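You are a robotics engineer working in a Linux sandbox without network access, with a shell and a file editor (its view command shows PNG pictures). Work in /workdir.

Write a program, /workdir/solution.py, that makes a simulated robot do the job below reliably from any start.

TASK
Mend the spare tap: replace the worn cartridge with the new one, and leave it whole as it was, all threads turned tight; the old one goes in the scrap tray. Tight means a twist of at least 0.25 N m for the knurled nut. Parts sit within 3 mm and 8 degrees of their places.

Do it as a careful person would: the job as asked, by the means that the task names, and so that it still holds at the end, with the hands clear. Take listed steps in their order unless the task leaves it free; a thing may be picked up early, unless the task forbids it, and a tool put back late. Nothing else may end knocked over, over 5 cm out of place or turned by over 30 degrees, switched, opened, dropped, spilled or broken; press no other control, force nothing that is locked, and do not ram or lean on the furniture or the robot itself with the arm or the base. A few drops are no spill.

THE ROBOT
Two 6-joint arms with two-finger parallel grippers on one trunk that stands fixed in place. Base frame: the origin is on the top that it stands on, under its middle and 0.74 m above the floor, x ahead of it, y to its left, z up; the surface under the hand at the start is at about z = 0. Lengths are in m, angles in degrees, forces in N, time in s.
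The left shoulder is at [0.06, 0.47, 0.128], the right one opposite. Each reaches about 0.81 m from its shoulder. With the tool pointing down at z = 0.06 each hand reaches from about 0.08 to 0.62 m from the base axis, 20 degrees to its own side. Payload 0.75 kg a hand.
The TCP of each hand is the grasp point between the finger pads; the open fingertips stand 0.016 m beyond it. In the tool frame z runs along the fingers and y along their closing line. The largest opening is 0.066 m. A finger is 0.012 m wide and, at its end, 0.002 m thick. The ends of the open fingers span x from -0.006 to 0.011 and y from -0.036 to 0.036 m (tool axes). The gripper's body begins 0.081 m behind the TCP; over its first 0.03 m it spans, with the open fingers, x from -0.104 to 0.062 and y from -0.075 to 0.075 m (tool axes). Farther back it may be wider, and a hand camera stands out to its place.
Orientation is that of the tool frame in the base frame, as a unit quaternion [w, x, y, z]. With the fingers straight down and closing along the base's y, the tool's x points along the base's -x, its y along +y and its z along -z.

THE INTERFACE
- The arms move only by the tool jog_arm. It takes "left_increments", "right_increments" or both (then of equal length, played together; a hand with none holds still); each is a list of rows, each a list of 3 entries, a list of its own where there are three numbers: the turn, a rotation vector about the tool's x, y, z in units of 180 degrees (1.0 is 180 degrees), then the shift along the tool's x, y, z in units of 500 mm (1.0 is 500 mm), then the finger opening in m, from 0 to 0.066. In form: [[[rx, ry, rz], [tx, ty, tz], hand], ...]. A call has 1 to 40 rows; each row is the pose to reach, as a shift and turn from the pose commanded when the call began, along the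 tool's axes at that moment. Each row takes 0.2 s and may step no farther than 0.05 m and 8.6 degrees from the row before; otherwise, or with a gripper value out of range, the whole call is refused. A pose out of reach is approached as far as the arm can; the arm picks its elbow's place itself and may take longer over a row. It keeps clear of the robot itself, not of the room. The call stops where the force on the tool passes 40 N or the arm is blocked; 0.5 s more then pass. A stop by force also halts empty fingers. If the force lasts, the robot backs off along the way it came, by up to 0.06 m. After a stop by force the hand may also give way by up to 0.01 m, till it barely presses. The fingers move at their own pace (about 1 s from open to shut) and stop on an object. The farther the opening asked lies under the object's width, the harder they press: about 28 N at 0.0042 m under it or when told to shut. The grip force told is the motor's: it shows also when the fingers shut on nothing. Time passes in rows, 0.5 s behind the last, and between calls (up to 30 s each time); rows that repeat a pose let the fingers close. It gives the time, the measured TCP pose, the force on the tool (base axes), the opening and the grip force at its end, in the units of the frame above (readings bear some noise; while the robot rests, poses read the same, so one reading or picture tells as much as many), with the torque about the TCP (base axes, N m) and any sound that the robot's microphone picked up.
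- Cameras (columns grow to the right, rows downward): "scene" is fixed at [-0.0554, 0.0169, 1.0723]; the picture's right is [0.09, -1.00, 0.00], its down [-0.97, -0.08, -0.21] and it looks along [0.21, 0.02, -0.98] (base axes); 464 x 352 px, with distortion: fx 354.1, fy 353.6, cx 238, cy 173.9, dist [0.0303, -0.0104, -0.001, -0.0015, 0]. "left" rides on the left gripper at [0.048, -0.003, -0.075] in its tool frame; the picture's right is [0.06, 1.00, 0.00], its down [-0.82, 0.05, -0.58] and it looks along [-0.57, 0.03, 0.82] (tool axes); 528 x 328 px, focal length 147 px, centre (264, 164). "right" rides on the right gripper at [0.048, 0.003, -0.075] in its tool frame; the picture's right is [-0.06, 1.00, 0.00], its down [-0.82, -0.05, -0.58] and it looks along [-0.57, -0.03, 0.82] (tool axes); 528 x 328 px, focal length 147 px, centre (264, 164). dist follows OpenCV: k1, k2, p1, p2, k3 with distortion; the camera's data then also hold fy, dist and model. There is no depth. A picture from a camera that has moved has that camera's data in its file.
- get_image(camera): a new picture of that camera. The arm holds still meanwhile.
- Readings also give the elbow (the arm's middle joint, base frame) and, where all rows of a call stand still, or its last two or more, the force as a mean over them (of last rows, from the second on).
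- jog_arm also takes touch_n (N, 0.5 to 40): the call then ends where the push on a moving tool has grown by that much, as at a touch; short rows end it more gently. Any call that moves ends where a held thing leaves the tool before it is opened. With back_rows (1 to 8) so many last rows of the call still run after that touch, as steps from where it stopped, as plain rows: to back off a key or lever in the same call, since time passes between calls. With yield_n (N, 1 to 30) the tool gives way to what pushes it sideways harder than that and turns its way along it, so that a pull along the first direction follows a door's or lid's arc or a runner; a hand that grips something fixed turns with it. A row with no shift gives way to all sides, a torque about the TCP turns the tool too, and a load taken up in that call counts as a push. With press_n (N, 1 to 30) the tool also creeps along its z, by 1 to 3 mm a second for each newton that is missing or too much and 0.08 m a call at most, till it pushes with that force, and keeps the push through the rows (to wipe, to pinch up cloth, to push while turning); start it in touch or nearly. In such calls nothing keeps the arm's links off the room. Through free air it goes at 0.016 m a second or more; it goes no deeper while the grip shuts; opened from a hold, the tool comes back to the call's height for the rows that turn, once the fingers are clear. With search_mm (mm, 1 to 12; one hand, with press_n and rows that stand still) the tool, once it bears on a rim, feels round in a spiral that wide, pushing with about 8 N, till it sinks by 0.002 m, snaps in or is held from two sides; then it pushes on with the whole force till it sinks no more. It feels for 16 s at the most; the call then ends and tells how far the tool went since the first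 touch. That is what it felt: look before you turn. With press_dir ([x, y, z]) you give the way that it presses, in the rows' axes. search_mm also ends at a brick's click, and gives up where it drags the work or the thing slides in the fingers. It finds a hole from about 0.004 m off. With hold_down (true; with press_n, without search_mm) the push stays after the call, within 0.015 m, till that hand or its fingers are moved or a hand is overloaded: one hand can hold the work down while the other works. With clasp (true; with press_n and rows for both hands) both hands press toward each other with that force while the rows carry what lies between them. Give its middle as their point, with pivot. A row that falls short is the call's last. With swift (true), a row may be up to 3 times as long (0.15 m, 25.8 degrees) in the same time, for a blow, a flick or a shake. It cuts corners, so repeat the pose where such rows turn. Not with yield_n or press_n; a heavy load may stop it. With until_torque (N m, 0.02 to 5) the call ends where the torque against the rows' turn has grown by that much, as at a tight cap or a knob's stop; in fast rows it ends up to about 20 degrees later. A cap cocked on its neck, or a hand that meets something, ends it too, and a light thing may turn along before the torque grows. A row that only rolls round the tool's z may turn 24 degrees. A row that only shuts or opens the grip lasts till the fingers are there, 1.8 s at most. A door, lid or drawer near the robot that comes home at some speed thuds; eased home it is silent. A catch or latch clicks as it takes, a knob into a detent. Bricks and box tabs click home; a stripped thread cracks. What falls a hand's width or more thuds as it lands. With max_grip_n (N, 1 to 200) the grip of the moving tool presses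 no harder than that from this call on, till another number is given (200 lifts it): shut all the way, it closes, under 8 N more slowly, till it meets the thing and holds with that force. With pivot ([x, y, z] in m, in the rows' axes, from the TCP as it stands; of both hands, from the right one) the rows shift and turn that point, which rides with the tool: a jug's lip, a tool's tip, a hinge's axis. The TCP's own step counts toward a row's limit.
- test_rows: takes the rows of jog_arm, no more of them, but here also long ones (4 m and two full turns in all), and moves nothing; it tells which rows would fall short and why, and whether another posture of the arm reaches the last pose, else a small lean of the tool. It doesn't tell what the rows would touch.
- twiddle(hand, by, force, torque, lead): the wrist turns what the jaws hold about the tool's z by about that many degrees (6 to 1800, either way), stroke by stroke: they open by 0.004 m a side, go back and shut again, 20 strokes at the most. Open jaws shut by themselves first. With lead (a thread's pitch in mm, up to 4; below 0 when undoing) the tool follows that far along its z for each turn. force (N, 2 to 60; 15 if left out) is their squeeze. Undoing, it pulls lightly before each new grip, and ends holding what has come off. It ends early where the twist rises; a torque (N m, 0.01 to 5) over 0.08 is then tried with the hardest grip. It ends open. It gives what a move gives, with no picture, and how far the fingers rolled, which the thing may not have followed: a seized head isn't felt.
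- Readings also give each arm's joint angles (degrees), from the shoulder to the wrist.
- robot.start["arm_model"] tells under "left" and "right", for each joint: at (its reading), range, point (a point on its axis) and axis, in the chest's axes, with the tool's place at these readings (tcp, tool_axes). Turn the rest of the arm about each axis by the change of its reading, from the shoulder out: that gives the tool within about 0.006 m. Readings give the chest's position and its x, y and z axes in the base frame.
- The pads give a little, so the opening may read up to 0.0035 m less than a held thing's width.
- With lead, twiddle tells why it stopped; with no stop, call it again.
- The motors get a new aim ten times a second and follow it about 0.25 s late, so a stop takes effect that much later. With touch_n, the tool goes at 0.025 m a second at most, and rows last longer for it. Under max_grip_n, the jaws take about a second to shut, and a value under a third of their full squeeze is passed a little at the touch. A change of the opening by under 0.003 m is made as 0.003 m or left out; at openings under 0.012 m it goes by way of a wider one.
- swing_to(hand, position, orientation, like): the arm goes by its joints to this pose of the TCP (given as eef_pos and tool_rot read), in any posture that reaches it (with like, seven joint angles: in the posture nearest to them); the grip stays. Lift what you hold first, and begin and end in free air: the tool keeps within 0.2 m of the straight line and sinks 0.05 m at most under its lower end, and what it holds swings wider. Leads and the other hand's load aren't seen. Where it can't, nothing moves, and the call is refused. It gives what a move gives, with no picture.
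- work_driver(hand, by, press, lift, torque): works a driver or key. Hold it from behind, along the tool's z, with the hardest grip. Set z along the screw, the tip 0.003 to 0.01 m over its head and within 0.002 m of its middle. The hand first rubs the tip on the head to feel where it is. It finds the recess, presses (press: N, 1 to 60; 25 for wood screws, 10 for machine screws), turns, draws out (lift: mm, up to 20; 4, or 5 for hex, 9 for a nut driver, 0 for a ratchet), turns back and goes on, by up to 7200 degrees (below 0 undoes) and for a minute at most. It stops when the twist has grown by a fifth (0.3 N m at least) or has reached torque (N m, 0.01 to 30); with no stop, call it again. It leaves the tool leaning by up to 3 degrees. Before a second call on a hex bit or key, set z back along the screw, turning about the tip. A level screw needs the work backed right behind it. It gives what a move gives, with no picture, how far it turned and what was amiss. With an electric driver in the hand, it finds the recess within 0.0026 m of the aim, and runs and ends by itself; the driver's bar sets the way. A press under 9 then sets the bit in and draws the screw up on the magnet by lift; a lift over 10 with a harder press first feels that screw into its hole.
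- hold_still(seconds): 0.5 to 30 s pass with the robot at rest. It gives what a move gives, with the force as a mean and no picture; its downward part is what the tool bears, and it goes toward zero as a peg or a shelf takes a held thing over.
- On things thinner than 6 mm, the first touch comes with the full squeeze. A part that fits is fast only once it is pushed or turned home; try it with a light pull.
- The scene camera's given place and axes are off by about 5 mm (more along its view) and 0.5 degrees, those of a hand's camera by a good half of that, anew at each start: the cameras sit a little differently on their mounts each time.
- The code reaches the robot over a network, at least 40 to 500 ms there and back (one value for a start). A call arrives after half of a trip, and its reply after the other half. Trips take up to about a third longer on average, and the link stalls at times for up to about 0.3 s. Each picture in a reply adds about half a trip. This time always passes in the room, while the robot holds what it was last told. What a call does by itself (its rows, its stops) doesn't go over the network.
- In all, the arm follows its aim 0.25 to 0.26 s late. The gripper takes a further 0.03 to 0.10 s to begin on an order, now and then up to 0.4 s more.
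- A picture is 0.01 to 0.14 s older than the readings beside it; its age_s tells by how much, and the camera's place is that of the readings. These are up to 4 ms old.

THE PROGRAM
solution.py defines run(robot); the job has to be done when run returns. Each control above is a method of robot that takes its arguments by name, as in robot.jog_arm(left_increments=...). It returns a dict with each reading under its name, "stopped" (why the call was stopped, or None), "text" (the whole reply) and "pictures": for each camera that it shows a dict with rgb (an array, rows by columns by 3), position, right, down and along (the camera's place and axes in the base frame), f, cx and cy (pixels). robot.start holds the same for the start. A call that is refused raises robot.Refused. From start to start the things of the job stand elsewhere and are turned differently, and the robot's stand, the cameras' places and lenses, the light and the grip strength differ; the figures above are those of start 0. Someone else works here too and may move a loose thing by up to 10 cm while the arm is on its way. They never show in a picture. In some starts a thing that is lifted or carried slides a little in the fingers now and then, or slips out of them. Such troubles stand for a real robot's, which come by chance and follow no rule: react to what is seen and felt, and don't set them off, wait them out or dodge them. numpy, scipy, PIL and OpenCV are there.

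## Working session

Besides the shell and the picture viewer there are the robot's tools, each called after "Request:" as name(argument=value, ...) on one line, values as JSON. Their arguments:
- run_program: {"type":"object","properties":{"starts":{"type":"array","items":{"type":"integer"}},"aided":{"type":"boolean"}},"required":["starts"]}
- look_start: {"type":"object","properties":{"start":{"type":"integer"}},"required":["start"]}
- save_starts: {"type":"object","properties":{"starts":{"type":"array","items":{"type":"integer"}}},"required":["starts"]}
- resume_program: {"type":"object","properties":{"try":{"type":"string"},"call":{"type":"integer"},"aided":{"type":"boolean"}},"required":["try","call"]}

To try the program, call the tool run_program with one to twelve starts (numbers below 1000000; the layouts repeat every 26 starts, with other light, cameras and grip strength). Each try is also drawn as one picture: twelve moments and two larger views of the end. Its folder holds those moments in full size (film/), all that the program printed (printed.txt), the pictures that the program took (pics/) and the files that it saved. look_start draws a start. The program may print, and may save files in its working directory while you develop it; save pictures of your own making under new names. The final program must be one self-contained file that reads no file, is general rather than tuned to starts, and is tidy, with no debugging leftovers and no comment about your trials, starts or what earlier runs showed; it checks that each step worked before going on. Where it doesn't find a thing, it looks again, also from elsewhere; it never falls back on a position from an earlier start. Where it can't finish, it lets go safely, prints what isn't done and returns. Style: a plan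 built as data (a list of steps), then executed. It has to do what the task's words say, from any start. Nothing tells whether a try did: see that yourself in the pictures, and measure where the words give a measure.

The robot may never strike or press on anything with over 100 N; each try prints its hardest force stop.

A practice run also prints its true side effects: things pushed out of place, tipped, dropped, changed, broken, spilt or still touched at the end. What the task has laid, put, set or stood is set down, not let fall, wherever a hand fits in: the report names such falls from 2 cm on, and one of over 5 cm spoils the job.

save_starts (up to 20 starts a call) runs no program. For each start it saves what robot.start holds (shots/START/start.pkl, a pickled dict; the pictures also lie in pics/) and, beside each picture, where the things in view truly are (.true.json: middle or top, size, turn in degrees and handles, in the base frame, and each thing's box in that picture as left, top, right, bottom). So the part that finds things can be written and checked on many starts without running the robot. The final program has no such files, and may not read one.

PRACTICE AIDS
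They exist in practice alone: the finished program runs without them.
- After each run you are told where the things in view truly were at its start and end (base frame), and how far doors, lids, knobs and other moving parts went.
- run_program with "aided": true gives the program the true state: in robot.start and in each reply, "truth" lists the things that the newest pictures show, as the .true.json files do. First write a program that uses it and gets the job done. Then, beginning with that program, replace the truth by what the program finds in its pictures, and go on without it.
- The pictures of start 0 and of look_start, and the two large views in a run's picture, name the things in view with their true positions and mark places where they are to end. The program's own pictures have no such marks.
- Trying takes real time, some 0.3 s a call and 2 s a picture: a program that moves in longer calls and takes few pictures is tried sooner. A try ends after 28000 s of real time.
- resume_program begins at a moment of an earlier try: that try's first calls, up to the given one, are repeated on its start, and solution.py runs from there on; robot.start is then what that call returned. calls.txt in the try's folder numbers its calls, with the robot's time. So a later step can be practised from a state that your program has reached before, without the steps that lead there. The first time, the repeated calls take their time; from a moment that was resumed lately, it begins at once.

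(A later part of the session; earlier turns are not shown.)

```bash
cd /workdir && sed -n 1,350p src/f_job.py
```

```text
# ---------------------------------------------------------------- the job

Mark = namedtuple('Mark', 'name tint size height yaws least')
PLATE = Mark('tap', (5, 0, 0, 0, -1.1), (.12, .15), .015, range(-42, 43, 6), .15)
SCRAP = Mark('scrap tray', (0, 5, 0, 0, -.5), (.13, .11), .015, range(-45, 46, 15), .3)
FRESH = Mark('new cartridge', (5, 0, 0, 0, -1.5), (.03, .03), .02, [0], .15)
Sight = namedtuple('Sight', 'arm view relief fits')
HOVER = .228
LIKELY, SURE, CERTAIN = .25, .4, .52  # shares of a model's edges that are found in the picture
TIGHT = .46  # N m: the twist asked for, the wrist's own friction and a margin
STROKE = 300
THREAD = 900  # a nut that stops after less of a turn is not down on the cartridge
NUDGES = [(0, 0), (.0015, 0), (-.0015, 0), (0, .0015), (0, -.0015)]
OUTLOOKS = [(x, y, pitch) for x, pitch in ((.33, 0), (.24, -20)) for y in (-.33, -.11, .11, .33)]
TILES = TABLE[20:170:17, 30:380:17].reshape(-1, 3)


class Job:
    """What is known of the tap and the loose things, and the steps of the repair."""

    def __init__(self, robot):
        self.left, self.right = Arm(robot, 'left'), Arm(robot, 'right')
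        self.refusal = robot.Refused
        self.main = self.right  # the arm that works on the tap
        self.eye = None  # the arm that has last measured it
        self.mounted = [WORN] + STACK
        self.tap = self.leaflet = None
        self.bare = np.zeros(TABLE.shape[:2], bool)
        self.places = {}  # the last known pose of each loose part
        self.axes = {}  # which way up a part was left, unless it has fallen
        self.failures = []  # the tool's poses in the grasps that have failed since the last good one
        self.turned = 0

    # -------------------------------------------- the room

    @property
    def holder(self):
        return next((arm for arm in (self.left, self.right) if arm.part), None)

    def other(self, arm):
        return self.left if arm is self.right else self.right

    def nearer(self, place):
        return self.left if place[1, 3] > 0 else self.right

    def clear(self, arm):
        """Takes a hand out of the way."""
        home = shift(.3, .39 * arm.outward, .28) @ pointing_down()
        if np.linalg.norm((home - arm.pose)[:3, 3]) > .03:
            arm.travel(home)

    def things(self, but=None):
        """The poses and solids of all that is known to stand on the table."""
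        loose = [(place, PARTS[name].solids) for name, place in self.places.items() if not but or name != but.name]
        return [(np.eye(4), TRUNK), (self.tap, tap_model(self.mounted)), (self.leaflet, LEAFLET)] + loose

    def floor(self, point, doubt=0.):
        """The heights that the ground may have round a point: the table's, or that of the tap's plate."""
        plate = BODY[0].corners.max(0)
        outside = (abs(carried(inverse(self.tap), point)[:2]) - plate[:2]).max()
        return [.002] * int(outside >= -doubt) + [plate[2]] * int(outside < doubt)

    def failed_at(self, place):
        return [tool for tool in self.failures if apart(tool, place) < .035]

    def stretch(self, arm, yaw=None):
        """The hand's yaw against the tap, and how far it has to swing its fingers ahead to reach over it."""
        yaw = heading(self.tap[:3, 3] - arm.shoulder) - yaw_of(self.tap) if yaw is None else yaw
        for pitch in range(0, 55, 5):
            if arm.shortfall(raised(self.tap @ pointing_down(yaw, pitch), CRUISE + .01)) is None:
                return yaw, pitch
        raise Trouble(f'the tap is out of the {arm.side} arm\'s reach')

    def approach(self, arm, part):
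        """The hand's yaw and pitch at the tap for a part."""
        return self.stretch(arm, -90) if part is NEW else self.stretch(arm) if part is WORN else (0, 0)

    # -------------------------------------------- looking at the tap and the table

    def look(self, arm, fresh=False):
        """Takes a picture; a part in the fingers is measured in it, and then left out."""
        view = arm.look()
        if arm.part:
            found = fit_held(view, arm.pose, arm.hold, arm.part, fresh)
            if found.support > LIKELY:
                arm.hold = found.pose
            view.hide(arm.pose @ arm.hold, arm.part.solids)
        return view

    def look_from(self, arm, x, y, z, pitch=0.):
        self.clear(self.other(arm))
        arm.travel(arm.within(shift(x, y, z) @ pointing_down(0, pitch)))
        return self.look(arm)

    def sightings(self, mark, outlooks):
        """Looks for a patch of colour from one outlook after the other."""
        for arm, x, y in outlooks:
            view = self.look_from(arm, x, y, .27, -8)
            if mark is not PLATE:
                view.hide(self.tap, [Solid('plate', box((-.08, .08), (-.095, .095), (0, .02)))] + BODY[1:])
            found = view.patch(mark.tint, mark.size, mark.height, mark.yaws)
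            if found.support > mark.least:
                yield found.pose

    def find_tap(self):
        outlooks = [(self.right, .28, -.12), (self.left, .28, .12), (self.right, .2, -.22), (self.left, .36, .16)]
        for guess in self.sightings(PLATE, outlooks):
            arm = self.nearer(guess)
            view = self.look_from(arm, *guess[:2, 3], .25)
            found = fit_tap(view, guess, self.mounted, .05, np.arange(-48, 49, 6) - yaw_of(guess))
            if found.support > SURE:
                self.tap = arm.straighten(found.pose)
                self.main = self.nearer(self.tap)
                return
        raise Trouble('the tap is not to be seen')

    def over_tap(self, arm, yaw=0., pitch=0.):
        """Brings a hand to where its camera shows the whole tap."""
        self.clear(self.other(arm))
        hover = arm.within(raised(self.tap @ turn(UP * yaw) @ shift(-.004 * pitch) @ pointing_down(0, pitch), HOVER))
        change = inverse(hover) @ arm.pose
        if np.linalg.norm(change[:3, 3]) > .008 or np.linalg.norm(turn_of(change)) > 2:
            arm.travel(hover)

    def see_tap(self, arm, yaw=0., pitch=0.):
        """Measures the tap, and the hand's lean by it; gives the picture."""
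        reaches = iter([.012, .03, .12])
        reach = next(reaches)
        for _ in range(6):
            self.over_tap(arm, yaw, pitch)
            view = self.look(arm)
            guess, rise = (self.tap, .004) if arm.level is None else (raised(self.tap, arm.level), .0002)
            leans = (-5, 0, 5) if arm.leaning else (0,)
            found = best(fit_tap(view, turn((x, y, 0), arm.pose[:3, 3]) @ guess, self.mounted, reach,
                                 range(-30, 31, 6) if reach > .1 else (0,), rise) for x in leans for y in leans)
            if found.support < CERTAIN:
                reach = next(reaches, reach)
                continue
            before, self.tap = self.tap, arm.straighten(found.pose)
            view.camera, self.eye = arm.pose @ arm.mount, arm
            if abs(self.tap[1, 3]) > .04:
                self.main = self.nearer(self.tap)
            if apart(before, self.tap) < .012 and not arm.leaning:
                return view
            reach = .012
        raise Trouble('the tap does not look as it should')

    def find_leaflet(self):
        for ahead, pitch in (.02, 25), (.05, 15), (-.02, 35):
            view = self.look_from(self.main, self.tap[0, 3] + ahead, self.tap[1, 3], .26, pitch)
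            view.hide(self.tap, tap_model(self.mounted))
            support, self.leaflet = fit_leaflet(view, self.tap)
            if support > SURE:
                return
        raise Trouble('the leaflet is not to be seen')

    def map_table(self, arm=None, outlooks=((.24, .25, -8), (.35, .29, 0))):
        arm = arm or self.main
        for x, y, pitch in outlooks:
            view = self.look_from(arm, x, y * arm.outward, .28, pitch)
            view.hide(self.tap, tap_model(self.mounted))
            self.bare |= view.wood()

    def find_tray(self):
        arm = self.right
        for tray in self.sightings(SCRAP, [(arm, .21, -.24), (arm, .28, -.3), (arm, .26, -.14)]):
            return tray
        raise Trouble('the scrap tray is not to be seen')

    def find_new(self):
        arm = self.left
        for guess in self.sightings(FRESH, [(arm, .22, .2), (arm, .2, .12), (arm, .24, .3)]):
            if sight := self.find_loose(arm, NEW, guess):
                self.places[NEW.name] = sight.fits[0].pose
                return
        raise Trouble('the new cartridge is not to be seen')

    # -------------------------------------------- looking for a part

    def leave_out(self, view, part):
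        """Leaves all known things but this part out of a picture; gives their relief as the picture places them."""
        things = []
        for place, solids in self.things(part):
            found = view.slide(place, solids, .015)
            things.append((found.pose if found.support > SURE else place, solids))
        for place, solids in things:
            view.hide(place, [solid for solid in solids if solid.name != 'plate'])
        return Relief(things, self.bare | view.wood())

    def look_closely(self, arm, point, yaw=None):
        """Takes a picture of a point of the ground from as near as the hand gets; the tap is to hide nothing of it."""
        self.clear(self.other(arm))
        relief = Relief(self.things(), self.bare)
        to_tap, outward = self.tap[:3, 3] - point, heading(point - arm.shoulder)
        if yaw is None:
            yaw = heading(to_tap) if np.linalg.norm(to_tap) < .12 else 0
        tools = [shift(*point) @ pointing_down(*angles) @ shift(z=-distance) for distance in (.12, .15, .18, .21)
                 for angles in ((yaw, 0), (yaw, 20), (outward, 20), (outward, 40), (outward, -20))]
        free = (tool for tool in tools if arm.reaches(tool) and not relief.tightness(*arm.outlines(tool, OPEN)))
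        arm.opening = OPEN
        arm.travel(next(free, arm.above(tools[0])))
        return arm.look()

    def find_loose(self, arm, part, guess):
        """Looks whether a part is near a place, and how it may rest there; gives None if it is not."""
        middle = middle_of(part, guess)
        spots = [np.array([*middle[:2], height]) for height in self.floor(middle, .02)]
        view = self.look_closely(arm, spots[0])
        relief = self.leave_out(view, part)
        axis = self.axes.get(part.name)
        fits = ranked(Fit(support - .2 * (axis is not None and place[:3, 2] @ axis < .7), place)
                      for support, place in likely_poses(view, spots, part, .03))
        return Sight(arm, view, relief, fits[:5]) if fits[0].support > SURE else None

    def candidates(self, arm, part):
        """The places where a part seems to be, seen from over its last place and then from ever farther round it."""
        last = self.places[part.name][:2, 3]
        doubtful = []
        for x, y, pitch in sorted(OUTLOOKS + [(*last, 0)], key=lambda outlook: math.dist(outlook[:2], last)):
            view = self.look_from(arm if y * arm.outward > -.08 else self.other(arm), x, y, CRUISE, pitch)
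            self.leave_out(view, part)
            tiles = TILES[view.visible(view.project(np.eye(4), TILES)[0], np.zeros_like(view.hidden))]
            spots = [tile + UP * height for tile in tiles for height in self.floor(tile, .03)
                     if abs(tile[1] - y) < .22 and tile[0] < x + .16]
            fits = likely_poses(view, spots, part, .027)[:5]
            yield from (place for support, place in fits if support > CERTAIN)
            doubtful += [fit for fit in fits if LIKELY < fit.support <= CERTAIN]
        yield from (place for _, place in ranked(doubtful)[:8])

    def has_washer(self, view, place):
        """Whether the dark washer lies at place: a cartridge's top is blue or beige."""
        return abs(np.median(view.tints(carried(place, circle(.0135, WASHER.height)))[:, 0])) < .13

    def find_on_tap(self, arm, part):
        """The pose of a part that has fallen on to the tap, or None."""
        if len(self.failed_at(self.tap)) > 2:
            return None
        self.over_tap(arm, *self.approach(arm, part))
        view = arm.look()
        found = fit_hanging(view, self.tap @ shift(z=part.seat), part)
        there = found.support > CERTAIN and (part is not WASHER or self.has_washer(view, found.pose))
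        return found.pose if there else None

    def find_rib(self, sight):
        """The pose of the standing new cartridge by its rib, which is looked for from several sides; or None."""
        view, place = sight.view, sight.fits[0].pose
        for yaw in -30, -120, 60, None:
            rib = rib_of(view, place)
            if rib.support > .1:
                return rib.pose
            if yaw is not None:
                view = self.look_closely(sight.arm, place[:3, 3], yaw)
                place = fit_loose(view, place, NEW, .012).pose
        return None

    # -------------------------------------------- taking

    def take(self, arm, part, place, tool, grip, feel=0.):
        """Comes down on a part and grips it; with feel, the fingertips first find what it stands on."""
        self.failures.append(tool)
        if arm.lower(tool, feel):
            if arm.height > tool[2, 3] + .005 + feel / 3:
                arm.rise(arm.height + .05)
                raise Trouble(f'the fingers met something on their way to the {part.name}')
            place = shift(z=arm.height - tool[2, 3]) @ place
            arm.ease()
        opening = arm.opening
        arm.grip(0.)
        if abs(arm.width - grip.width + .001) > .003:
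            arm.grip(max(opening_for(arm.width), opening))
            arm.rise(arm.height + .05)
            raise Trouble(f'the fingers did not get the {part.name}')
        arm.part, arm.hold, arm.span = part, inverse(arm.pose) @ place, arm.width
        arm.hold[1, 3] -= carried(arm.hold, UP * grip.height)[1]
        self.places.pop(part.name, None)
        self.failures.clear()
        self.look(arm, True)
        return place

    def pull(self, arm, part, place, feel=0.):
        """Lifts a part off the tap; gives where it was found."""
        yaw, pitch = self.approach(arm, part)
        tool = holding(carried(place, UP * part.grip.height), yaw_of(place if part.keyed else self.tap) + yaw, pitch)
        arm.opening = .037 if feel else opening_for(part.grip.width)
        if apart(tool, arm.pose) > .015:
            arm.travel(raised(tool, max(HOVER, tool[2, 3] + .03)))
        place = self.take(arm, part, place, tool, part.grip, feel)
        arm.ready = part is WORN or tilt_of(place) < 8 and not (part.keyed and place[2, 3] > part.seat + .01)
        if self.mounted and self.mounted[-1].name == part.name:
            self.mounted.pop()
        if not arm.rise(HOVER + .01, part.entry):
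            arm.lower(tool, .005)
            self.release(arm)
            self.mounted.append(PARTS[part.name])
            raise Trouble(f'the {part.name} does not come off')
        return place

    def feasible(self, arm, part, place, relief, stage=OVERTURNED):
        """The grasps up to this stage that an arm can make: the cost of each, how tight it is, and the tool's pose."""
        for cost, grasp in grasps(part, place, self.approach(arm, part) if part is NEW else (0, 0)):
            tool, width = tool_for(part, place, grasp), grip_for(part, grasp).width
            if grasp.stage <= stage and arm.reaches(tool) and arm.reaches(shift(z=APPROACH) @ tool):
                tightness = relief.tightness(*arm.outlines(tool, width, opening_for(width)))
                if tightness < len(Relief.MARGINS):
                    yield cost, tightness, grasp, tool

    def choose(self, sight, part, place, least):
        """The best grasp from the least stage on, and how tight it is. The fingers want even ground to come down on."""
        arm, view = sight.arm, copy.deepcopy(sight.view)
        view.hide(place, part.solids)
        lowest = carried(place, corners_of(part.solids))[:, 2].min()
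        half = part.waist.width / 2
        landing = box(np.linspace(-.012, .012, 7), np.outer([-1, 1], half + np.arange(.004, .026, .003)).flat, [0])
        around = view.tints(np.vstack([circle(half + gap, lowest) for gap in (.008, .016, .024)])
                            + middle_of(part, place) * [1, 1, 0])
        options = []
        for cost, tightness, grasp, tool in self.feasible(arm, part, place, sight.relief):
            tints = view.tints(carried(standing([*carried(tool, PAD)[:2], lowest], heading(tool[:3, 1]) + 90), landing))
            clutter = np.sum(~alike(tints - np.median(around, 0))) / len(landing) if len(around) else 0
            failed = sum(np.linalg.norm(turn_of(inverse(tool) @ other)) < 25 for other in self.failed_at(tool))
            cost += (0, 10, 40, 150)[tightness] + 400 * max(clutter - .06, 0) * (tool[2, 3] < lowest + .045) + 40 * failed
            if grasp.stage >= least:
                options.append((cost, grasp, tightness))
        if not options:
            self.failures.append(place)
            raise Trouble(f'there is no way to take the {part.name}')
        return min(options)[1:]

    def pick(self, sight, part):
        """Takes a loose part. A second look, from over the grasp, settles how it rests."""
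        arm = sight.arm
        self.axes.pop(part.name, None)
        for looks in 1, 2, 3:
            place, least = sight.fits[0].pose, READY
            self.places[part.name] = place
            if part is NEW and tilt_of(place) < 10:
                rib = self.find_rib(sight)
                place, least = (place, UPRIGHT) if rib is None else (rib, READY)
            grasp, tightness = self.choose(sight, part, place, least)
            tool, grip = tool_for(part, place, grasp), grip_for(part, grasp)
            arm.opening = opening_for(grip.width)
            top = carried(place, corners_of(part.solids))[:, 2].max()
            arm.travel(raised(tool, top + .044), tightness > 0)
            view = arm.look()
            relief = self.leave_out(view, part)
            again = [fit_loose(view, fit.pose, part, .01) for fit in sight.fits]
            fits = [Fit((looks * old.support + new.support) / (looks + 1), new.pose) for old, new in zip(sight.fits, again)]
            sight = Sight(arm, view, relief, ranked(fits))
            if sight.fits[0] is fits[0]:
```

```bash
cd /workdir && sed -n 350,700p src/f_job.py
```

```text
            if sight.fits[0] is fits[0]:
                break
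        if sight.fits[0] is not fits[0] or again[0].support < SURE:
            self.failures += [tool] * 2
            raise Trouble(f'the {part.name} is not as it seemed')
        yaw = yaw_of(place if part is NEW else fits[0].pose) if part.keyed else grasp.yaw
        place = self.grounded(view, part, fits[0].pose, yaw) if tilt_of(place) < 10 else fits[0].pose
        self.take(arm, part, place, tool_for(part, place, grasp), grip, .02 * is_low(part, place))
        arm.ready = grasp.stage == READY
        arm.move(shift(z=APPROACH) @ arm.pose, pace=.012)

    def grounded(self, view, part, place, yaw):
        """The pose of a standing part. The ground tells its height better than a picture; a tall one may be in a tray."""
        tray = 0 if is_low(part, place) else .003
        rise = min((height + tray - place[2, 3] for height in self.floor(place[:3, 3], .01)), key=abs)
        return standing(along_sight(view, place, rise * (abs(rise) < .012))[:3, 3], yaw)

    def search(self, arm, part, guesses):
        """Looks closely at these places in turn, with the other hand where only that could take a part."""
        relief, seen = Relief(self.things(part), self.bare), []
        for guess in guesses:
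            if len(self.failed_at(guess)) < 4 and all(apart(guess, place) > .025 for place in seen):
                seen.append(guess)
                hand = next((hand for hand in (arm, self.other(arm)) if any(self.feasible(hand, part, guess, relief))), arm)
                if hand.leaning:
                    self.see_tap(hand, *self.stretch(hand))
                if sight := self.find_loose(hand, part, guess):
                    return sight
        return None

    def fetch(self, arm, part):
        """Takes a loose part in some way, wherever it has got to."""
        last = self.places[part.name]
        middle = middle_of(part, last)
        below = laid(part, pose(last[:3, :3]), np.array([*middle[:2], self.floor(middle)[0]]))
        sight = apart(last, self.tap) > .04 and self.search(arm, part, [below])
        if not sight and (place := self.find_on_tap(arm, part)) is not None:
            self.pull(arm, part, place)
        elif sight := sight or self.search(arm, part, self.candidates(arm, part)):
            self.pick(sight, part)
        else:
            self.failures.clear()
            raise Trouble(f'the {part.name} is not to be seen')

    def obtain(self, arm, part):
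        """Gets a loose part into this hand as it is needed; till then it is set down and taken anew."""
        for _ in range(8):
            if arm.part and arm.ready:
                return
            if self.holder:
                self.park(arm)
            if arm.leaning or arm is not self.eye:
                self.see_tap(arm, *self.approach(arm, part))
            self.fetch(arm, part)
        raise Trouble(f'the {part.name} cannot be taken as it has to be held')

    # -------------------------------------------- setting down

    def release(self, arm, height=HOVER):
        arm.ease()
        part, arm.part = arm.part, None
        top = carried(arm.pose @ arm.hold, corners_of(part.solids))[:, 2].max()
        arm.grip(opening_for(arm.span + .001))
        if part is HANDLE and tilt_of(arm.pose @ arm.hold) > 20:  # a finger is beside or under the lever
            arm.move(arm.pose @ shift(z=-.04), pace=.004)
        arm.rise(max(height, arm.height + .02), top + TIPS - arm.height)

    def set_down(self, arm, place, rest):
        """Sets the held part at place, by touch; there it is to tip into the pose rest."""
        part, target = arm.part, place @ inverse(arm.hold)
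        arm.travel(shift(z=APPROACH) @ target)
        self.look(arm)
        target = raised(target, max((place @ inverse(arm.hold))[2, 3], TIPS))
        if not arm.lower(target, .02) or arm.height > target[2, 3] + .012:
            arm.rise(arm.height + APPROACH, 0)
            self.bare &= np.linalg.norm((TABLE - place[:3, 3])[..., :2], axis=-1) > .025
            raise Trouble(f'the {part.name} does not come to rest where it should')
        self.places[part.name] = shift(*(arm.pose @ arm.hold - place)[:2, 3]) @ rest
        self.axes[part.name] = rest[:3, 2]
        self.release(arm, max(arm.height + APPROACH, part.height + .04))

    def can_set(self, arm, place, relief, tightness):
        tool = place @ inverse(arm.hold)
        return (arm.reaches(tool) and arm.reaches(shift(z=APPROACH) @ tool)
                and relief.tightness(*arm.outlines(tool, opening_for(arm.span))) <= tightness)

    def parking(self, arm, taker):
        """Where to set the held part, near the tap, so that taker can take it and get it further; or None."""
        part, relief = arm.part, Relief(self.things(), self.bare)
        stage = righting(part, arm.hold).stage - (taker is arm)
        out, offset = np.linalg.norm((TABLE - arm.shoulder)[..., :2], axis=-1), TABLE - self.tap[:3, 3]
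        away = np.linalg.norm(offset, axis=-1)
        handy = (out > .25) & (out < (.5 if taker is arm else .6)) & (TABLE[..., 0] < .46) & (abs(TABLE[..., 1]) < .43)
        handy &= (away > .135) & (relief.room > max(part.waist.width, .03) / 2) & (np.indices(away.shape) % 2 == 0).all(0)
        cramped, behind = np.clip(part.waist.width / 2 + .03 - relief.room, 0, None), np.clip(-.03 - offset[..., 0], 0, None)
        spots = TABLE[handy][np.argsort((away + 8 * cramped + 2 * behind)[handy])]
        for tightness, gap in enumerate((.008, .004, 0)):
            for place, rest in placings(part, arm.hold):
                tips = carried(place @ inverse(arm.hold), blades(opening_for(arm.span)))
                outline = np.vstack([carried(rest, corners_of(part.solids)), tips[tips[:, 2] < .04]])
                for spot in spots:
                    there = shift(*spot)
                    if (relief.room[shadow(outline + spot) > 0].min() > gap and self.can_set(arm, there @ place, relief, tightness)
                            and any(way[1] <= tightness for way in self.feasible(taker, part, there @ rest, relief, stage))):
                        return there @ place, there @ rest
        return None

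    def park(self, taker):
        """Sets what is held on a free spot of the table."""
        arm = self.holder
        for outlooks in (), ((.24, .25, -8), (.35, .29, 0)), ((.3, .15, 0), (.3, .4, 0)):
            self.map_table(arm, outlooks)
            if placing := self.parking(arm, taker):
                return self.set_down(arm, *placing)
        raise Trouble(f'there is no room for the {arm.part.name}')

    # -------------------------------------------- taking apart

    def get(self, arm, part):
        """Takes the topmost part from the tap, or from where it has fallen."""
        if part.name in self.places:
            self.fetch(arm, part)
        elif not self.holder:
            self.see_tap(arm, *self.approach(arm, part))
            seat = self.mounted[-1].seat
            place = self.pull(arm, part, self.tap @ shift(z=seat), .006 if part is RING else 0.)
            if part is RING:
                arm.level = place[2, 3] - seat

    def take_off(self, part):
        if self.mounted[-1] is NUT is part:
            self.undo_nut()
        self.get(self.main, part)
        self.park(self.main)

    def around_nut(self, arm):
        self.see_tap(arm)
        arm.opening = OPEN
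        if arm.lower(self.tap @ shift(z=NUT.seat + .013 + PAD[2]) @ pointing_down()):
            arm.rise(HOVER)
            raise Trouble('the fingers met something on their way to the nut')

    def grip_nut(self, arm, angle):
        """Takes a new grip on the nut, with the wrist wound to this angle."""
        if arm.opening < OPEN:
            arm.grip(OPEN)
        arm.wind(angle)
        arm.grip(0.)
        if abs(arm.width - NUT.grip.width) > .003:
            self.leave_nut(arm)
            raise Trouble('the fingers did not get the nut')

    def leave_nut(self, arm):
        arm.grip(OPEN)
        arm.wind(0)
        arm.rise(HOVER)

    def undo_nut(self):
        arm = self.main
        self.around_nut(arm)
        for _ in range(5):
            self.grip_nut(arm, STROKE / 2)
            arm.roll(-STROKE, -PITCH * STROKE / 360)
        self.leave_nut(arm)
        self.mounted[-1], self.turned = LOOSE_NUT, 0

    def scrap(self):
        arm = self.right
        tray = self.find_tray()
        self.get(arm, WORN)
        self.obtain(arm, WORN)
        relief, outward = Relief(self.things(), self.bare), unit((tray[:3, 3] - arm.shoulder) * [1, 1, 0])
        ways = [shift(*tray[:2, 3] + outward[:2] * further, .004) @ turn(UP * heading(outward)) @ place
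                for place, _ in placings(WORN, arm.hold) for further in (0, .012, .024)]
        place = min(ways, key=lambda way: sum(not self.can_set(arm, way, relief, tightness) for tightness in range(3)))
        self.set_down(arm, place, place)
        tray, sight = self.find_tray(), self.find_loose(arm, WORN, self.places[WORN.name])
        if not sight or np.linalg.norm((middle_of(WORN, sight.fits[0].pose) - tray[:3, 3])[:2]) > .045:
            raise Trouble('the worn cartridge is not in the scrap tray')
        self.places[WORN.name] = sight.fits[0].pose

    # -------------------------------------------- rebuilding

    def aim(self, arm, part):
        """Brings the held part over the tap and measures both; gives the tool's pose with the part seated."""
        seat = shift(z=part.seat)
        arm.travel(raised(self.tap @ seat @ inverse(arm.hold), CRUISE if part is NEW else HOVER))
        view, model = self.look(arm), tap_model(self.mounted)
        spread = [.003, .003, .001 if arm.level is None else .0001, .5, .5, 1]
        found = view.fit(view.slide(self.tap, model, .006).pose, model, spread, carried(self.tap, UP * .14))
        if found.support < SURE:
            self.see_tap(arm, *self.approach(arm, part))
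            raise Trouble('the tap is not where it was')
        self.tap = shift(*carried(found.pose, UP * .14) - carried(self.tap, UP * .14)) @ self.tap
        return self.tap @ seat @ inverse(arm.hold)

    def seat(self, arm, part, target):
        """Feels the held part down to its seat; tells whether it got there."""
        def home():
            return arm.height < target[2, 3] + part.slack

        if not arm.lower(shift(z=part.entry) @ target):
            arm.lower(target, .007, .002)
        if not home() and part in (NEW, LOOSE_NUT, HANDLE) and arm.height < target[2, 3] + part.entry + .008:
            arm.press(8., search_mm=4)
            for yaw in (4, -8, 12, -16, 8) if part.keyed else ():
                if not home():
                    arm.ease()
                    arm.move(turn(UP * yaw, (arm.pose @ arm.hold)[:3, 3]) @ arm.pose)
                    arm.lower(target, .007, 0.)
        return home() and apart(arm.pose, target) < .007

    def put_on(self, part):
        arm = self.left if part is NEW else self.main
        if self.mounted[-1:] != [part]:
            self.obtain(arm, part)
            for nudge in NUDGES:
                if self.seat(arm, part, self.aim(arm, part) @ shift(*nudge)):
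                    break
                arm.rise(HOVER, part.entry / 2)
            else:
                self.park(arm)
                del self.axes[part.name]
                raise Trouble(f'the {part.name} does not go on')
            self.mounted.append(part)
            self.release(arm)
        self.check_top(arm)

    def check_top(self, arm):
        """Looks whether the topmost part is on its seat."""
        part = self.mounted[-1]
        try:
            view = self.see_tap(arm, *self.approach(arm, part))
            model = only(tap_model(self.mounted), part.solids[0].name)
            right, *wrong = (view.fit(self.tap @ turn(UP * yaw), model, [.0007] * 3 + [.1, .1, 3], carried(self.tap, UP * .15),
                                      reaches=(2, 1.5)).support for yaw in range(0, 360 if part is HANDLE else 1, 90))
            there = self.has_washer(view, self.tap @ shift(z=part.seat)) if part is WASHER else right > max([SURE] + wrong) + .05
        except Trouble:
            there = False
        if not there:
            self.places[self.mounted.pop().name] = self.tap
            raise Trouble(f'the {part.name} is not on its seat')

    def do_up_nut(self):
        arm = self.main
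        self.around_nut(arm)
        for _ in range(9):
            self.grip_nut(arm, -STROKE / 2)
            start = arm.rolled(arm.reading)
            snug = arm.roll(STROKE, PITCH * STROKE / 360, until_torque=.12)
            self.turned += arm.rolled(arm.reading) - start
            if snug and self.tighten(arm, TIGHT if self.turned > THREAD else TIGHT / 2):
                break
        else:
            self.leave_nut(arm)
            raise Trouble('the knurled nut does not get tight')
        self.leave_nut(arm)
        if self.turned <= THREAD:
            self.undo_nut()
            raise Trouble('the knurled nut has jammed on its thread')
        self.mounted[-1] = NUT

    def tighten(self, arm, twist):
        """Turns the nut on by small steps; tells whether the twist got there."""
        self.grip_nut(arm, -60)
        for _ in range(25):
            arm.play([turn(UP * 3)] * 2)
            if arm.twist > twist:
                return True
        return False

    def snap_dome(self):
        arm = self.main
        arm.grip(.03)
        self.see_tap(arm)
        heard = ''
        if arm.lower(self.tap @ shift(z=DOME.seat + DOME.height + TIPS) @ pointing_down() @ shift(-PAD[0]), .006):
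            for force in 15, 20, 25, 30, 30:
                if 'snap' not in heard:
                    arm.press(force)
                    heard += arm.reply['text']
        arm.ease()
        arm.rise(HOVER)
        if 'snap' not in heard:
            raise Trouble('the dome cover does not snap home')

    # -------------------------------------------- going through the plan

    def attempt(self, step):
        """Carries out a step, anew after each mishap; tells whether it is done."""
        for _ in range(12):
            try:
                step.action(self, *step.arguments)
                return True
            except (Trouble, self.refusal, ValueError, IndexError) as trouble:
                print(f'{step.words}: {trouble}')
                if isinstance(trouble, Slip):
                    self.places[trouble.part.name] = trouble.place
                    self.axes.pop(trouble.part.name, None)
        return False

    def stand_back(self):
        """Puts down what is still held and takes both hands clear."""
        self.attempt(Step('put down what is held', lambda job: job.holder and job.park(job.holder)))
        for arm in self.left, self.right:
            self.attempt(Step('stand back', Job.clear, [arm]))


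Step = namedtuple('Step', 'words action arguments', defaults=((),))
PLAN = [Step('find the tap', Job.find_tap),
        Step('find the leaflet', Job.find_leaflet),
        Step('look for room on the table', Job.map_table),
        Step('take off the mixer handle', Job.take_off, [HANDLE]),
        Step('take off the dome cover', Job.take_off, [DOME]),
        Step('take off the limiter ring', Job.take_off, [RING]),
        Step('undo the knurled nut', Job.undo_nut),
        Step('take off the knurled nut', Job.take_off, [NUT]),
        Step('take off the thrust washer', Job.take_off, [WASHER]),
        Step('find the new cartridge', Job.find_new),
        Step('put the worn cartridge in the scrap tray', Job.scrap),
        Step('put in the new cartridge', Job.put_on, [NEW]),
        Step('put on the thrust washer', Job.put_on, [WASHER]),
        Step('put on the knurled nut', Job.put_on, [LOOSE_NUT]),
        Step('turn the knurled nut tight', Job.do_up_nut),
        Step('put on the limiter ring', Job.put_on, [RING]),
        Step('put on the dome cover', Job.put_on, [DOME]),
        Step('push the dome cover home', Job.snap_dome),
        Step('put on the mixer handle', Job.put_on, [HANDLE])]


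def run(robot):
    job = Job(robot)
    left = list(PLAN)
    while left and job.attempt(left[0]):
        left.pop(0)
    job.stand_back()
    print('Not done: ' + '; '.join(step.words for step in left) if left else 'The tap is mended.')
```

```bash
cd /workdir && cat build.sh dev/hook.py ev lg ed.py; ls dev tmp; cat dev/x_drop.py; cat tmp/jb.py tmp/off.py tmp/w2.py
```

```text
#!/bin/bash
# build.sh [state file] [until] [extra file] [first step for a v file]
cd /workdir
cat src/*.py dev/hook.py > solution.py
if [ -n "$1" ] && [ "$1" != - ]; then python3 -c "
import sys,zlib,base64,pickle
d=pickle.load(open('$1','rb'))
if isinstance(d,dict): d=(int('$1'.split('/v')[-1][:-4]),${4:-99},d['state'])
print('RESUME = %r' % base64.b64encode(zlib.compress(pickle.dumps(d))).decode()); print('call', d[0], file=sys.stderr)" >> solution.py; fi
[ -n "$2" ] && echo "UNTIL = $2" >> solution.py
[ -n "$3" ] && [ "$3" != - ] && cat $3 >> solution.py
python3 -m py_compile solution.py


import pickle, time, base64, zlib, traceback, random
np.set_printoptions(precision=1, suppress=True, linewidth=220, floatmode='fixed')
LOGF = open('log.txt', 'w')
_print = print
def log(*a): _print(*a, file=LOGF, flush=True)
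def print(*a): log('!!', *a); _print('#%d' % JOB[0].left.robot.n, *a)
CALLS = []
class Spy:
    def __init__(s, robot, n=0): s.r = robot; s.n = n; s.start = robot.start; s.Refused = robot.Refused; s.pic = None; s.truth = None; s.clock = 0
    def __getattr__(s, name):
        def call(**kw):
            s.n += 1; r = getattr(s.r, name)(**kw); s.kw = {k: v for k, v in kw.items() if 'increments' not in k}
            if name == 'get_image': s.pic = r['pictures'][kw['camera']]; s.truth = r.get('truth')
            if name in ('jog_arm', 'hold_still'): CALLS.append((s.n, {k: v[-1] if 'increments' in k else v for k, v in kw.items()}, {k: v for k, v in r.items() if k not in ('pictures', 'truth')}))
            if name == 'test_rows': log('  #%d test' % s.n, r['text'][:200])
            s.clock = r.get('clock', s.clock)
            return r
        return call
def brief(a, tag=''):
    L = a.reply; h = a.side; P = a.pose
    extra = [l for l in L['text'].split('\n') if not l.startswith(('left_', 'right_', 'chest', 'clock', 'right joints', 'left joints', 'stops so far'))]
    log('  #%d %.0fs %s%s' % (a.robot.n, L['clock'], h[0], tag), P[:3, 3] * 1000, 'yaw %.1f' % yaw_of(P @ inverse(pointing_down())), 'lean', lean_of(P @ turn([180, 0, 0]))[:2], 'F', L[h + '_force'], 'Tz', L[h + '_ft_torque'][2], 'w %.1f' % (L[h + '_width'] * 1000), 'g', L[h + '_grip_force'], a.robot.kw or '', extra or '')
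_note = Arm.note
def note(a, r):
    _note(a, r)
    if hasattr(a, 'mount'): brief(a)
Arm.note = note
_look = Arm.look
JOB = [None]
NAMED = dict(PARTS, loose=LOOSE_NUT)
def pname(p): return 'loose' if p is LOOSE_NUT else p.name
def state(job):
    d = {k: v for k, v in job.__dict__.items() if k not in ('refusal', 'left', 'right', 'main', 'bare', 'mounted', 'eye')}
    d['main'] = job.main.side; d['eye'] = job.eye and job.eye.side; d['mounted'] = [pname(p) for p in job.mounted]; d['bare'] = np.packbits(job.bare)
    for h in ('left', 'right'): d[h] = {k: (pname(v) if k == 'part' and v else v) for k, v in getattr(job, h).__dict__.items() if k not in ('robot', 'reply')}
    return d
def restore(robot, d):
    job = Job.__new__(Job); job.__dict__.update(d); job.refusal = robot.Refused
    for h in ('left', 'right'):
        a = Arm.__new__(Arm); a.level = None; a.__dict__.update(d[h]); a.robot = robot; a.part = NAMED.get(a.part); setattr(job, h, a)
    job.main = getattr(job, d['main']); job.eye = d['eye'] and getattr(job, d['eye']); job.mounted = [NAMED[n] for n in d['mounted']]
    job.bare = np.unpackbits(d['bare'])[:TABLE[..., 0].size].reshape(TABLE.shape[:2]).astype(bool)
    return job
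LAST = {}
def look(a):
    v = _look(a); s = a.robot; LAST['arm'] = a
    pickle.dump(dict(pic=s.pic, truth=s.truth, side=a.side, pose=a.pose, mount=a.mount, width=a.width, state=state(JOB[0]) if JOB[0] else None), open('v%03d.pkl' % s.n, 'wb'))
    log('  #%d look' % s.n, '; '.join('%s %s y%s t%s' % (t['name'].split()[-1] if 'cartridge' not in t['name'] else t['name'].split()[0], [round(x * 1000) for x in t['centre']], t.get('yaw'), t.get('tilt')) for t in s.truth or [] if 'centre' in t and t['name'].split()[-1] not in ('leaflet', 'napkin', 'basket') and t['name'] != 'parts tray'))
    return v
Arm.look = look
def logged(name):
    f = globals()[name]
    def g(*a, **k):
        r = f(*a, **k); P = r.pose
        log('     %s %.2f' % (name, r.support), P[:3, 3] * 1000, 'yaw %.1f' % yaw_of(P), 'lean', lean_of(P)[:2], *(['top', carried(P, UP * .15) * 1000, 'armlean', turn_of(pose(LAST['arm'].lean))[:2]] if name == 'fit_tap' else []))
        FITS.append((LAST['arm'].robot.n, name, P, r.support, [x.name for x in a if isinstance(x, Part)])); pickle.dump(FITS, open('fits.pkl', 'wb'))
        return r
    globals()[name] = g
FITS = []
for _n in [n for n in globals() if n.startswith(('fit_', 'rib_')) and n != 'fit_part']: logged(_n)
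_likely = likely_poses
def likely_poses(view, spots, part, reach):
    t0 = time.process_time(); r = _likely(view, spots, part, reach)
    log('     likely %s %d spots %.1fs:' % (part.name, len(spots), time.process_time() - t0), '; '.join('%.2f %s t%.0f' % (s, middle_of(part, P) * 1000, tilt_of(P)) for s, P in r[:5]))
    return r
def traced(name):
    f = getattr(Job, name)
    def g(job, *a, **k):
        log('   > %s' % name, *[x.name if isinstance(x, Part) else x.side for x in a if isinstance(x, (Part, Arm))])
        t0 = time.process_time(); r = f(job, *a, **k)
        if name in ('has_washer', 'seat', 'tighten', 'choose'): log('   < %s' % name, r)
        if name == 'parking': log('   < parking %.1fs' % (time.process_time() - t0), r and (r[0][:3, 3] * 1000, round(tilt_of(r[0])), round(tilt_of(r[1])), round(yaw_of(r[0]))))
        if name == 'has_washer': log('     tint %.3f' % np.median(a[0].tints(carried(a[1], circle(.0135, WASHER.height)))[:, 0]))
        return r
    setattr(Job, name, g)
for _n in 'see_tap has_washer find_on_tap find_loose take pull release set_down park parking choose pick search fetch obtain aim seat check_top tighten'.split(): traced(_n)
RESUME = None; UNTIL = 99; EXTRA = None
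def run(robot):
    first = 0
    if RESUME:
        n, first, d = pickle.loads(zlib.decompress(base64.b64decode(RESUME))); robot = Spy(robot, n); job = restore(robot, d)
    else:
        robot = Spy(robot); job = Job(robot)
    JOB[0] = job
    try:
        for number, step in list(enumerate(PLAN))[first:UNTIL]:
            log('== step %d at call %d: %s' % (number, robot.n, step.words)); pickle.dump((robot.n, number, state(job)), open('s%02d.pkl' % number, 'wb'))
            if not job.attempt(step):
                print('GAVE UP'); break
        pickle.dump((robot.n, min(UNTIL, len(PLAN)), state(job)), open('s%02d.pkl' % min(UNTIL, len(PLAN)), 'wb'))
        if EXTRA: EXTRA(job)
        elif UNTIL == 99: job.stand_back()
    except Exception:
        log(traceback.format_exc()); _print(traceback.format_exc()[-900:])
    pickle.dump((CALLS, robot.start.get('arm_model')), open('calls.pkl', 'wb'))
    _print('END', robot.n, 'clock %.0f' % robot.clock)
#!/bin/bash
# ev RUN: per try, the calls per step, the seat results, the weak fits and all mishaps
python3 - "$@" <<'P'
import sys,re,glob
for d in sorted(glob.glob('/workdir/runs/%s*'%sys.argv[1])):
    out=[];n=0;step=None;cur=[]
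    for l in open(d+'/log.txt'):
        m=re.match(r'\s*#(\d+)',l)
        if m: n=int(m.group(1))
        m=re.match(r'== step (\d+) at call (\d+)',l)
        if m: out.append('\n  ' * 0 + '|%s@%s'%m.groups()); continue
        if l.startswith('!!'): out.append('#%d!%s'%(n,l.split(': ',1)[-1].strip()))
        if '< seat False' in l: out.append('MISS#%d'%n)
        m=re.match(r'\s+(fit_\w+|rib_of) ([\d.]+)',l)
        if m and len(sys.argv)>2 and (m.group(1)!='fit_tap'): out.append('%s%s'%(m.group(1)[4],m.group(2)[1:]))
        if 'tint' in l: out.append(l.strip().replace(' ',''))
        if 'stopped' in l and 'torque' not in l: out.append('STOP#%d'%n)
    print(d.split('/')[-1],' '.join(out),'END',n)
P
#!/bin/bash
# lg run_dir [keep words]: the log, with only the named things of the truth
python3 - "$@" <<'P'
import sys,re,glob
d=glob.glob('/workdir/runs/%s*'%sys.argv[1])[0]; keep=sys.argv[2].split(',') if len(sys.argv)>2 else []
lo,hi=(int(sys.argv[3]),int(sys.argv[4])) if len(sys.argv)>4 else (0,9999); n=0
for l in open(d+'/log.txt'):
    l=l.rstrip(); m=re.match(r'\s*#(\d+)',l)
    if m: n=int(m.group(1))
    if not lo<=n<=hi: continue
    if ' look ' in l:
        a,b=l.split(' look ',1); l=a+' look '+'; '.join(t for t in b.split('; ') if t.split(' ')[0] in keep)
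    l=re.sub(r", 'press_dir': \[[^]]*\]",'',l)
    print(re.sub(r' +',' ',l).replace('[ ','[')[:330])
P
def edit(p,*pairs):
    p='/workdir/src/'+p if '/' not in p else p
    s=open(p).read()
    for a,b in pairs:
        assert s.count(a)==1,(s.count(a),a)
        s=s.replace(a,b)
    open(p,'w').write(s)
def between(p,a,b,new):
    p='/workdir/src/'+p
    s=open(p).read(); assert s.count(a)==1,(s.count(a),a); i=s.index(a); j=s.index(b,i+1) if b else len(s)
    open(p,'w').write(s[:i]+new+s[j:])
dev:
arm.py
e1.py
e10.py
e11.py
e12.py
e13.py
e2.py
e3.py
e4.py
e5.py
e6.py
e7.py
e8.py
e9.py
fit0.py
hook.py
kin.py
lib0.py
model0.py
s1.py
s2.py
viz.py
x1.py
x_drop.py
x_low.py

tmp:
D.pkl
E_dome.pkl
E_handle.pkl
E_new.pkl
E_nut.pkl
E_worn.pkl
F_dome.pkl
F_handle.pkl
F_new.pkl
F_nut.pkl
F_ring.pkl
F_washer.pkl
F_worn.pkl
M_dome.pkl
M_handle.pkl
M_nut.pkl
S_dome.pkl
S_new.pkl
S_nut.pkl
S_ring.pkl
S_washer.pkl
S_worn.pkl
__pycache__
a.png
aims.pkl
all.py
b.png
c1.py
c2.py
c3.py
data.py
dims.py
e_job_old.py
el.py
f1.py
g1.py
hands.png
j1.py
j2.py
jb.py
k1.py
k2.py
k3.py
k4.py
k5.py
lay.py
m1.py
m2.py
m3.py
moves.py
n1.py
n2.py
n3.py
n4.py
n5.py
n6.py
o1.py
o2.py
off.py
p1.py
p2.py
p3.py
p4.py
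p5.py
p6.py
p7.py
q1.py
q2.py
q3.py
q4.py
q5.py
r1.py
r2.py
r3.py
r4.py
r5.py
r6.py
r7.py
s2.py
s3.py
s4.py
s5.py
scenes0.png
scenes1.png
scenes2.png
t1.py
t2.py
u0.py
u1.py
u2.py
u3.py
u4.py
u5.py
u6.py
u7.py
u8.py
v.py
w1.py
w2.py
w3.py
w4.py
w5.py
w6.py
w7.py
w8.py
w9.py
washer.pkl
x1.py
x2.py
def EXTRA(job):
    rnd = random.Random(int(job.tap[0, 3] * 1e6)); tags = []
    def tag(*a): tags.append((job.left.robot.n,) + a); pickle.dump(tags, open('tags.pkl', 'wb'))
    def truth_of(part, arm):
        for t in arm.robot.truth or []:
            if t['name'] == part.name and 'centre' in t: return t
    def safe(arm, tool):
        return arm.reaches(tool) and job.is_free(shift(z=-.02) @ tool, OPEN, WORN) and np.linalg.norm(arm.joints(tool)[1][:2] - arm.shoulder[:2]) < .5
    def drop(arm, part, goal):
        start = raised(arm.pose, CRUISE); way = (goal - start)[:3, 3] * [1, 1, 0]
        share = rnd.uniform(.45, 1); n = 5
        if rnd.random() < .65:
            end = shift(*way * share) @ start; first = shift(*-unit(way) * min(.12, np.linalg.norm(way) * share)) @ end
        else:
            end = shift(*way) @ raised(start, rnd.uniform(.09, .16)); first = raised(end, CRUISE)
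            if rnd.random() < .5: first, end = end, first
        end, first = arm.within(end), arm.within(first)
        arm.travel(first); arm.part = None
        rows = arm.rows(arm.changes([between(first, end, (k + 1) / n) for k in range(n)]))
        for row in rows[arm.side + '_increments'][3:]: row[2] = OPEN
        arm.opening = OPEN; arm.note(arm.robot.jog_arm(**rows)); arm.note(arm.robot.hold_still(seconds=3))
        at = arm.pose; arm.travel(arm.above(arm.within(standing([*at[:2, 3], .24]) @ pointing_down()))); arm.look(); tag('survey', part.name, at); t = truth_of(part, arm)
        if not t:
            arm.robot.get_image(camera='scene'); t = truth_of(part, arm)
        _print(part.name, 'from', at[:3, 3] * 1000, 'to', t and ([round(x * 1000) for x in t['centre']], t.get('tilt')))
        if not t or t['centre'][2] < -.01: return
        c = np.array(t['centre']); who = arm if arm.reaches(shift(c[0], c[1], .12) @ pointing_down()) else job.other(arm); job.clear(job.other(who))
        for back, pitches, yaws in ((.1, (0, 25, 45), (0, 45, -45, 90, -90)), (.055, (0, 25, 45), rnd.sample(range(-180, 180, 30), 12)), (.055, (rnd.choice((45, -35)), 25), rnd.sample(range(-180, 180, 30), 12))):
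            for tool in [shift(*c + UP * back) @ pointing_down(y, p) for p in pitches for y in yaws]:
                if safe(who, tool):
                    who.opening = OPEN; who.travel(tool); who.look(); tag('close', part.name); break
    arm = job.main
    for pitch in 25, 35:
        arm.travel(arm.within(shift(job.tap[0, 3] + .02, job.tap[1, 3], .26) @ pointing_down(0, pitch))); arm.look(); tag('leaflet')
    for part in HANDLE, DOME, RING, NUT, WASHER, WORN, NEW:
        try:
            arm = job.right if part is WORN else job.left if part is NEW else job.main
            if part is NUT: job.undo_nut()
            if part is NEW:
                job.find_new(); job.fetch(arm, NEW); goal = job.tap @ shift(0, .07)
            else:
                if part is WORN: goal = job.find_tray()
                job.get(arm, part)
                if part is not WORN: goal = job.table.spot(arm, part, job.tap, job.things()) @ shift(rnd.uniform(-.03, .05), rnd.uniform(0, .08) * arm.outward)
            drop(arm, part, goal)
        except Trouble as e:
            _print(part.name, e)
            if not isinstance(e, Slip): break
    for arm in job.left, job.right:
        job.clear(job.other(arm))
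        for x, y in (.2, .1), (.2, .25), (.35, .3):
            arm.travel(arm.within(shift(x, y * arm.outward, .24) @ pointing_down(0, -8))); arm.look(); tag('all')
    job.robot_end = [job.clear(a) for a in (job.left, job.right)]
exec(open('/workdir/tmp/data.py').read())
import re
def leaflet_truth(s):
    S=start_truth(s); L=[p for k,p in S.items() if 'leaflet' in k][0]
    y=(yaw_of(L)+90)%180-90
    return standing(L[:3,3],y)@shift(-.0965)
class Rob:
    Refused=KeyError
    def __init__(s,n): s.start=pickle.load(open('/workdir/shots/%d/start.pkl'%(n%26),'rb'))
def mkjob(d):
    s=int(d.split('start')[1]); job=Job(Rob(s)); log=open(d+'/log.txt').read()
    m=re.search(r'== step (\d+) at call (\d+): look for room[^\n]*\n(.*?)(== step|> see_tap)',log,re.S)
    ns=[int(x) for x in re.findall(r'#(\d+) look',m.group(3))][:2]
    for n in ns:
        v=load(d+'/v%03d.pkl'%n); job.tap=v.d['state']['tap']; job.main=getattr(job,v.d['state']['main'])
        v.hide(job.tap,tap_model(job.mounted)); job.bare|=v.wood()
    job.leaflet=leaflet_truth(s); job.s=s
    return job
def dirs():
    seen={}
    for d in sorted(glob.glob('/workdir/runs/03[034]_*')): seen[int(d.split('start')[1])%26]=d
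    return [seen[k] for k in sorted(seen)]
def job_at(v,s):
    job=Job(Rob(s)); d=v.d['state']; N=dict(PARTS,loose=LOOSE_NUT)
    for k in 'tap leaflet places axes failures'.split(): setattr(job,k,d[k])
    job.mounted=[N[n] for n in d['mounted']]; job.main=getattr(job,d['main'])
    job.bare=np.unpackbits(d['bare'])[:TABLE[...,0].size].reshape(TABLE.shape[:2]).astype(bool); return job
import sys, pickle, glob, json, time
from PIL import Image
for _f in sorted(glob.glob('/workdir/src/*.py')): exec(open(_f).read())
np.set_printoptions(precision=2,suppress=True,linewidth=220,floatmode='fixed',sign=' ')
def qpose(rd,h):
    q=rd[h+'_tool_rot']; return pose(Rotation.from_quat([q[1],q[2],q[3],q[0]]).as_matrix(),rd[h+'_eef_pos'])
def overlay(v,rgb,items,s=3,box=(150,10,380,230),title=''):
    im=((rgb/255.)**.7*255).astype(np.uint8); im=cv2.resize(im,None,fx=s,fy=s,interpolation=cv2.INTER_CUBIC)
    for place,solids in items:
      P,px,nr,ct,_=v.edges(place,solids)
      if not len(P): continue
      ms,ws=v.nearest_edge(px,nr,ct,1.5)
      for q,m,w in zip(px,ms,ws):
        c=(0,255,0) if w>.25 and abs(m)<.5 else (255,255,0) if w>.25 and abs(m)<1 else (255,0,255)
        cv2.circle(im,tuple(np.round(((q+.5)*s-.5)*8).astype(int)),7,c,-1,cv2.LINE_AA,3)
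    im=np.ascontiguousarray(im[box[1]*s:box[3]*s,box[0]*s:box[2]*s]); cv2.putText(im,title,(3,14),0,.5,(0,255,255),1); return im
def grid(ims,n,out='/workdir/tmp/a.png'):
    h=max(i.shape[0] for i in ims); w=max(i.shape[1] for i in ims)
    W=np.zeros((h*((len(ims)+n-1)//n),w*n,3),np.uint8)
    for k,i in enumerate(ims): W[k//n*h:k//n*h+i.shape[0],k%n*w:k%n*w+i.shape[1]]=i
    Image.fromarray(W).save(out)
def start_truth(s):
    T={}
    for f in glob.glob(f'/workdir/shots/{s%26}/pics/*.true.json'):
        for t in json.load(open(f))['things']:
            if 'centre' in t: T[t['name']]=t
    y=T['spare tap']['yaw']+90; a=np.array(T['spare tap']['centre'][:2])+.03*np.array([np.cos(np.radians(y)),np.sin(np.radians(y))])
    P={k:standing([*t['centre'][:2],0],t.get('yaw',0)+90) for k,t in T.items()}; P['tap']=standing([*a,0],y); return P
def load(f):
    d=pickle.load(open(f,'rb')); v=View(d['pic']); v.camera=d['pose']@d['mount']; v.hide(d['pose'],fingers(d['width'])); v.rgb=d['pic']['rgb']; v.d=d; v.tool=d['pose']; return v
def looks(run,s): return sorted(glob.glob(f'/workdir/runs/{run:03d}_start{s}/v*.pkl'))
exec(open('/workdir/tmp/off.py').read())
ims=[]; s=float(sys.argv[1])
for a in sys.argv[2:]:
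    if '_' in a: d='/workdir/runs/%s/'%a.replace('_','_start'); continue
    v=load(d+'v%03d.pkl'%int(a)); im=overlay(v,v.rgb,[],2,(60,0,470,300),a); ims.append(cv2.resize(im,None,fx=s/2,fy=s/2,interpolation=cv2.INTER_AREA))
grid(ims,int(1700/410/s))
```

View /workdir/start0/pics/000_scene.png

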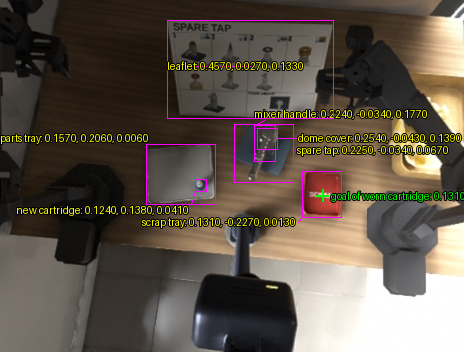

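```bash
cd /workdir && ls shots | head -40 | tr '\n' ' '; ls shots/0 shots/0/pics; ls runs/036_start100 | head -30; ls runs/036_start100/pics | sed 's/.*_//' | sort | uniq -c; ls runs/036_start100/film
```

```text
0 1 10 11 12 13 14 15 16 17 18 19 2 20 21 22 23 24 25 3 4 5 6 7 8 9 shots/0:
pics
start.pkl

shots/0/pics:
000_left.json
000_left.png
000_left.true.json
000_right.json
000_right.png
000_right.true.json
000_scene.json
000_scene.png
000_scene.true.json
calls.pkl
calls.txt
film
film.png
fits.pkl
log.txt
low.pkl
pics
printed.txt
s00.pkl
s01.pkl
s02.pkl
s03.pkl
s04.pkl
s05.pkl
s06.pkl
s07.pkl
s08.pkl
s09.pkl
s10.pkl
s11.pkl
s12.pkl
s13.pkl
s14.pkl
s15.pkl
s16.pkl
s17.pkl
s18.pkl
s19.pkl
solution.py
     10 left.json
     10 left.png
     91 right.json
     91 right.png
      1 scene.json
      1 scene.png
00_0s.png
01_38s.png
02_83s.png
03_118s.png
04_195s.png
05_276s.png
06_425s.png
07_583s.png
08_717s.png
09_851s.png
10_1103s.png
11_1263s.png
```

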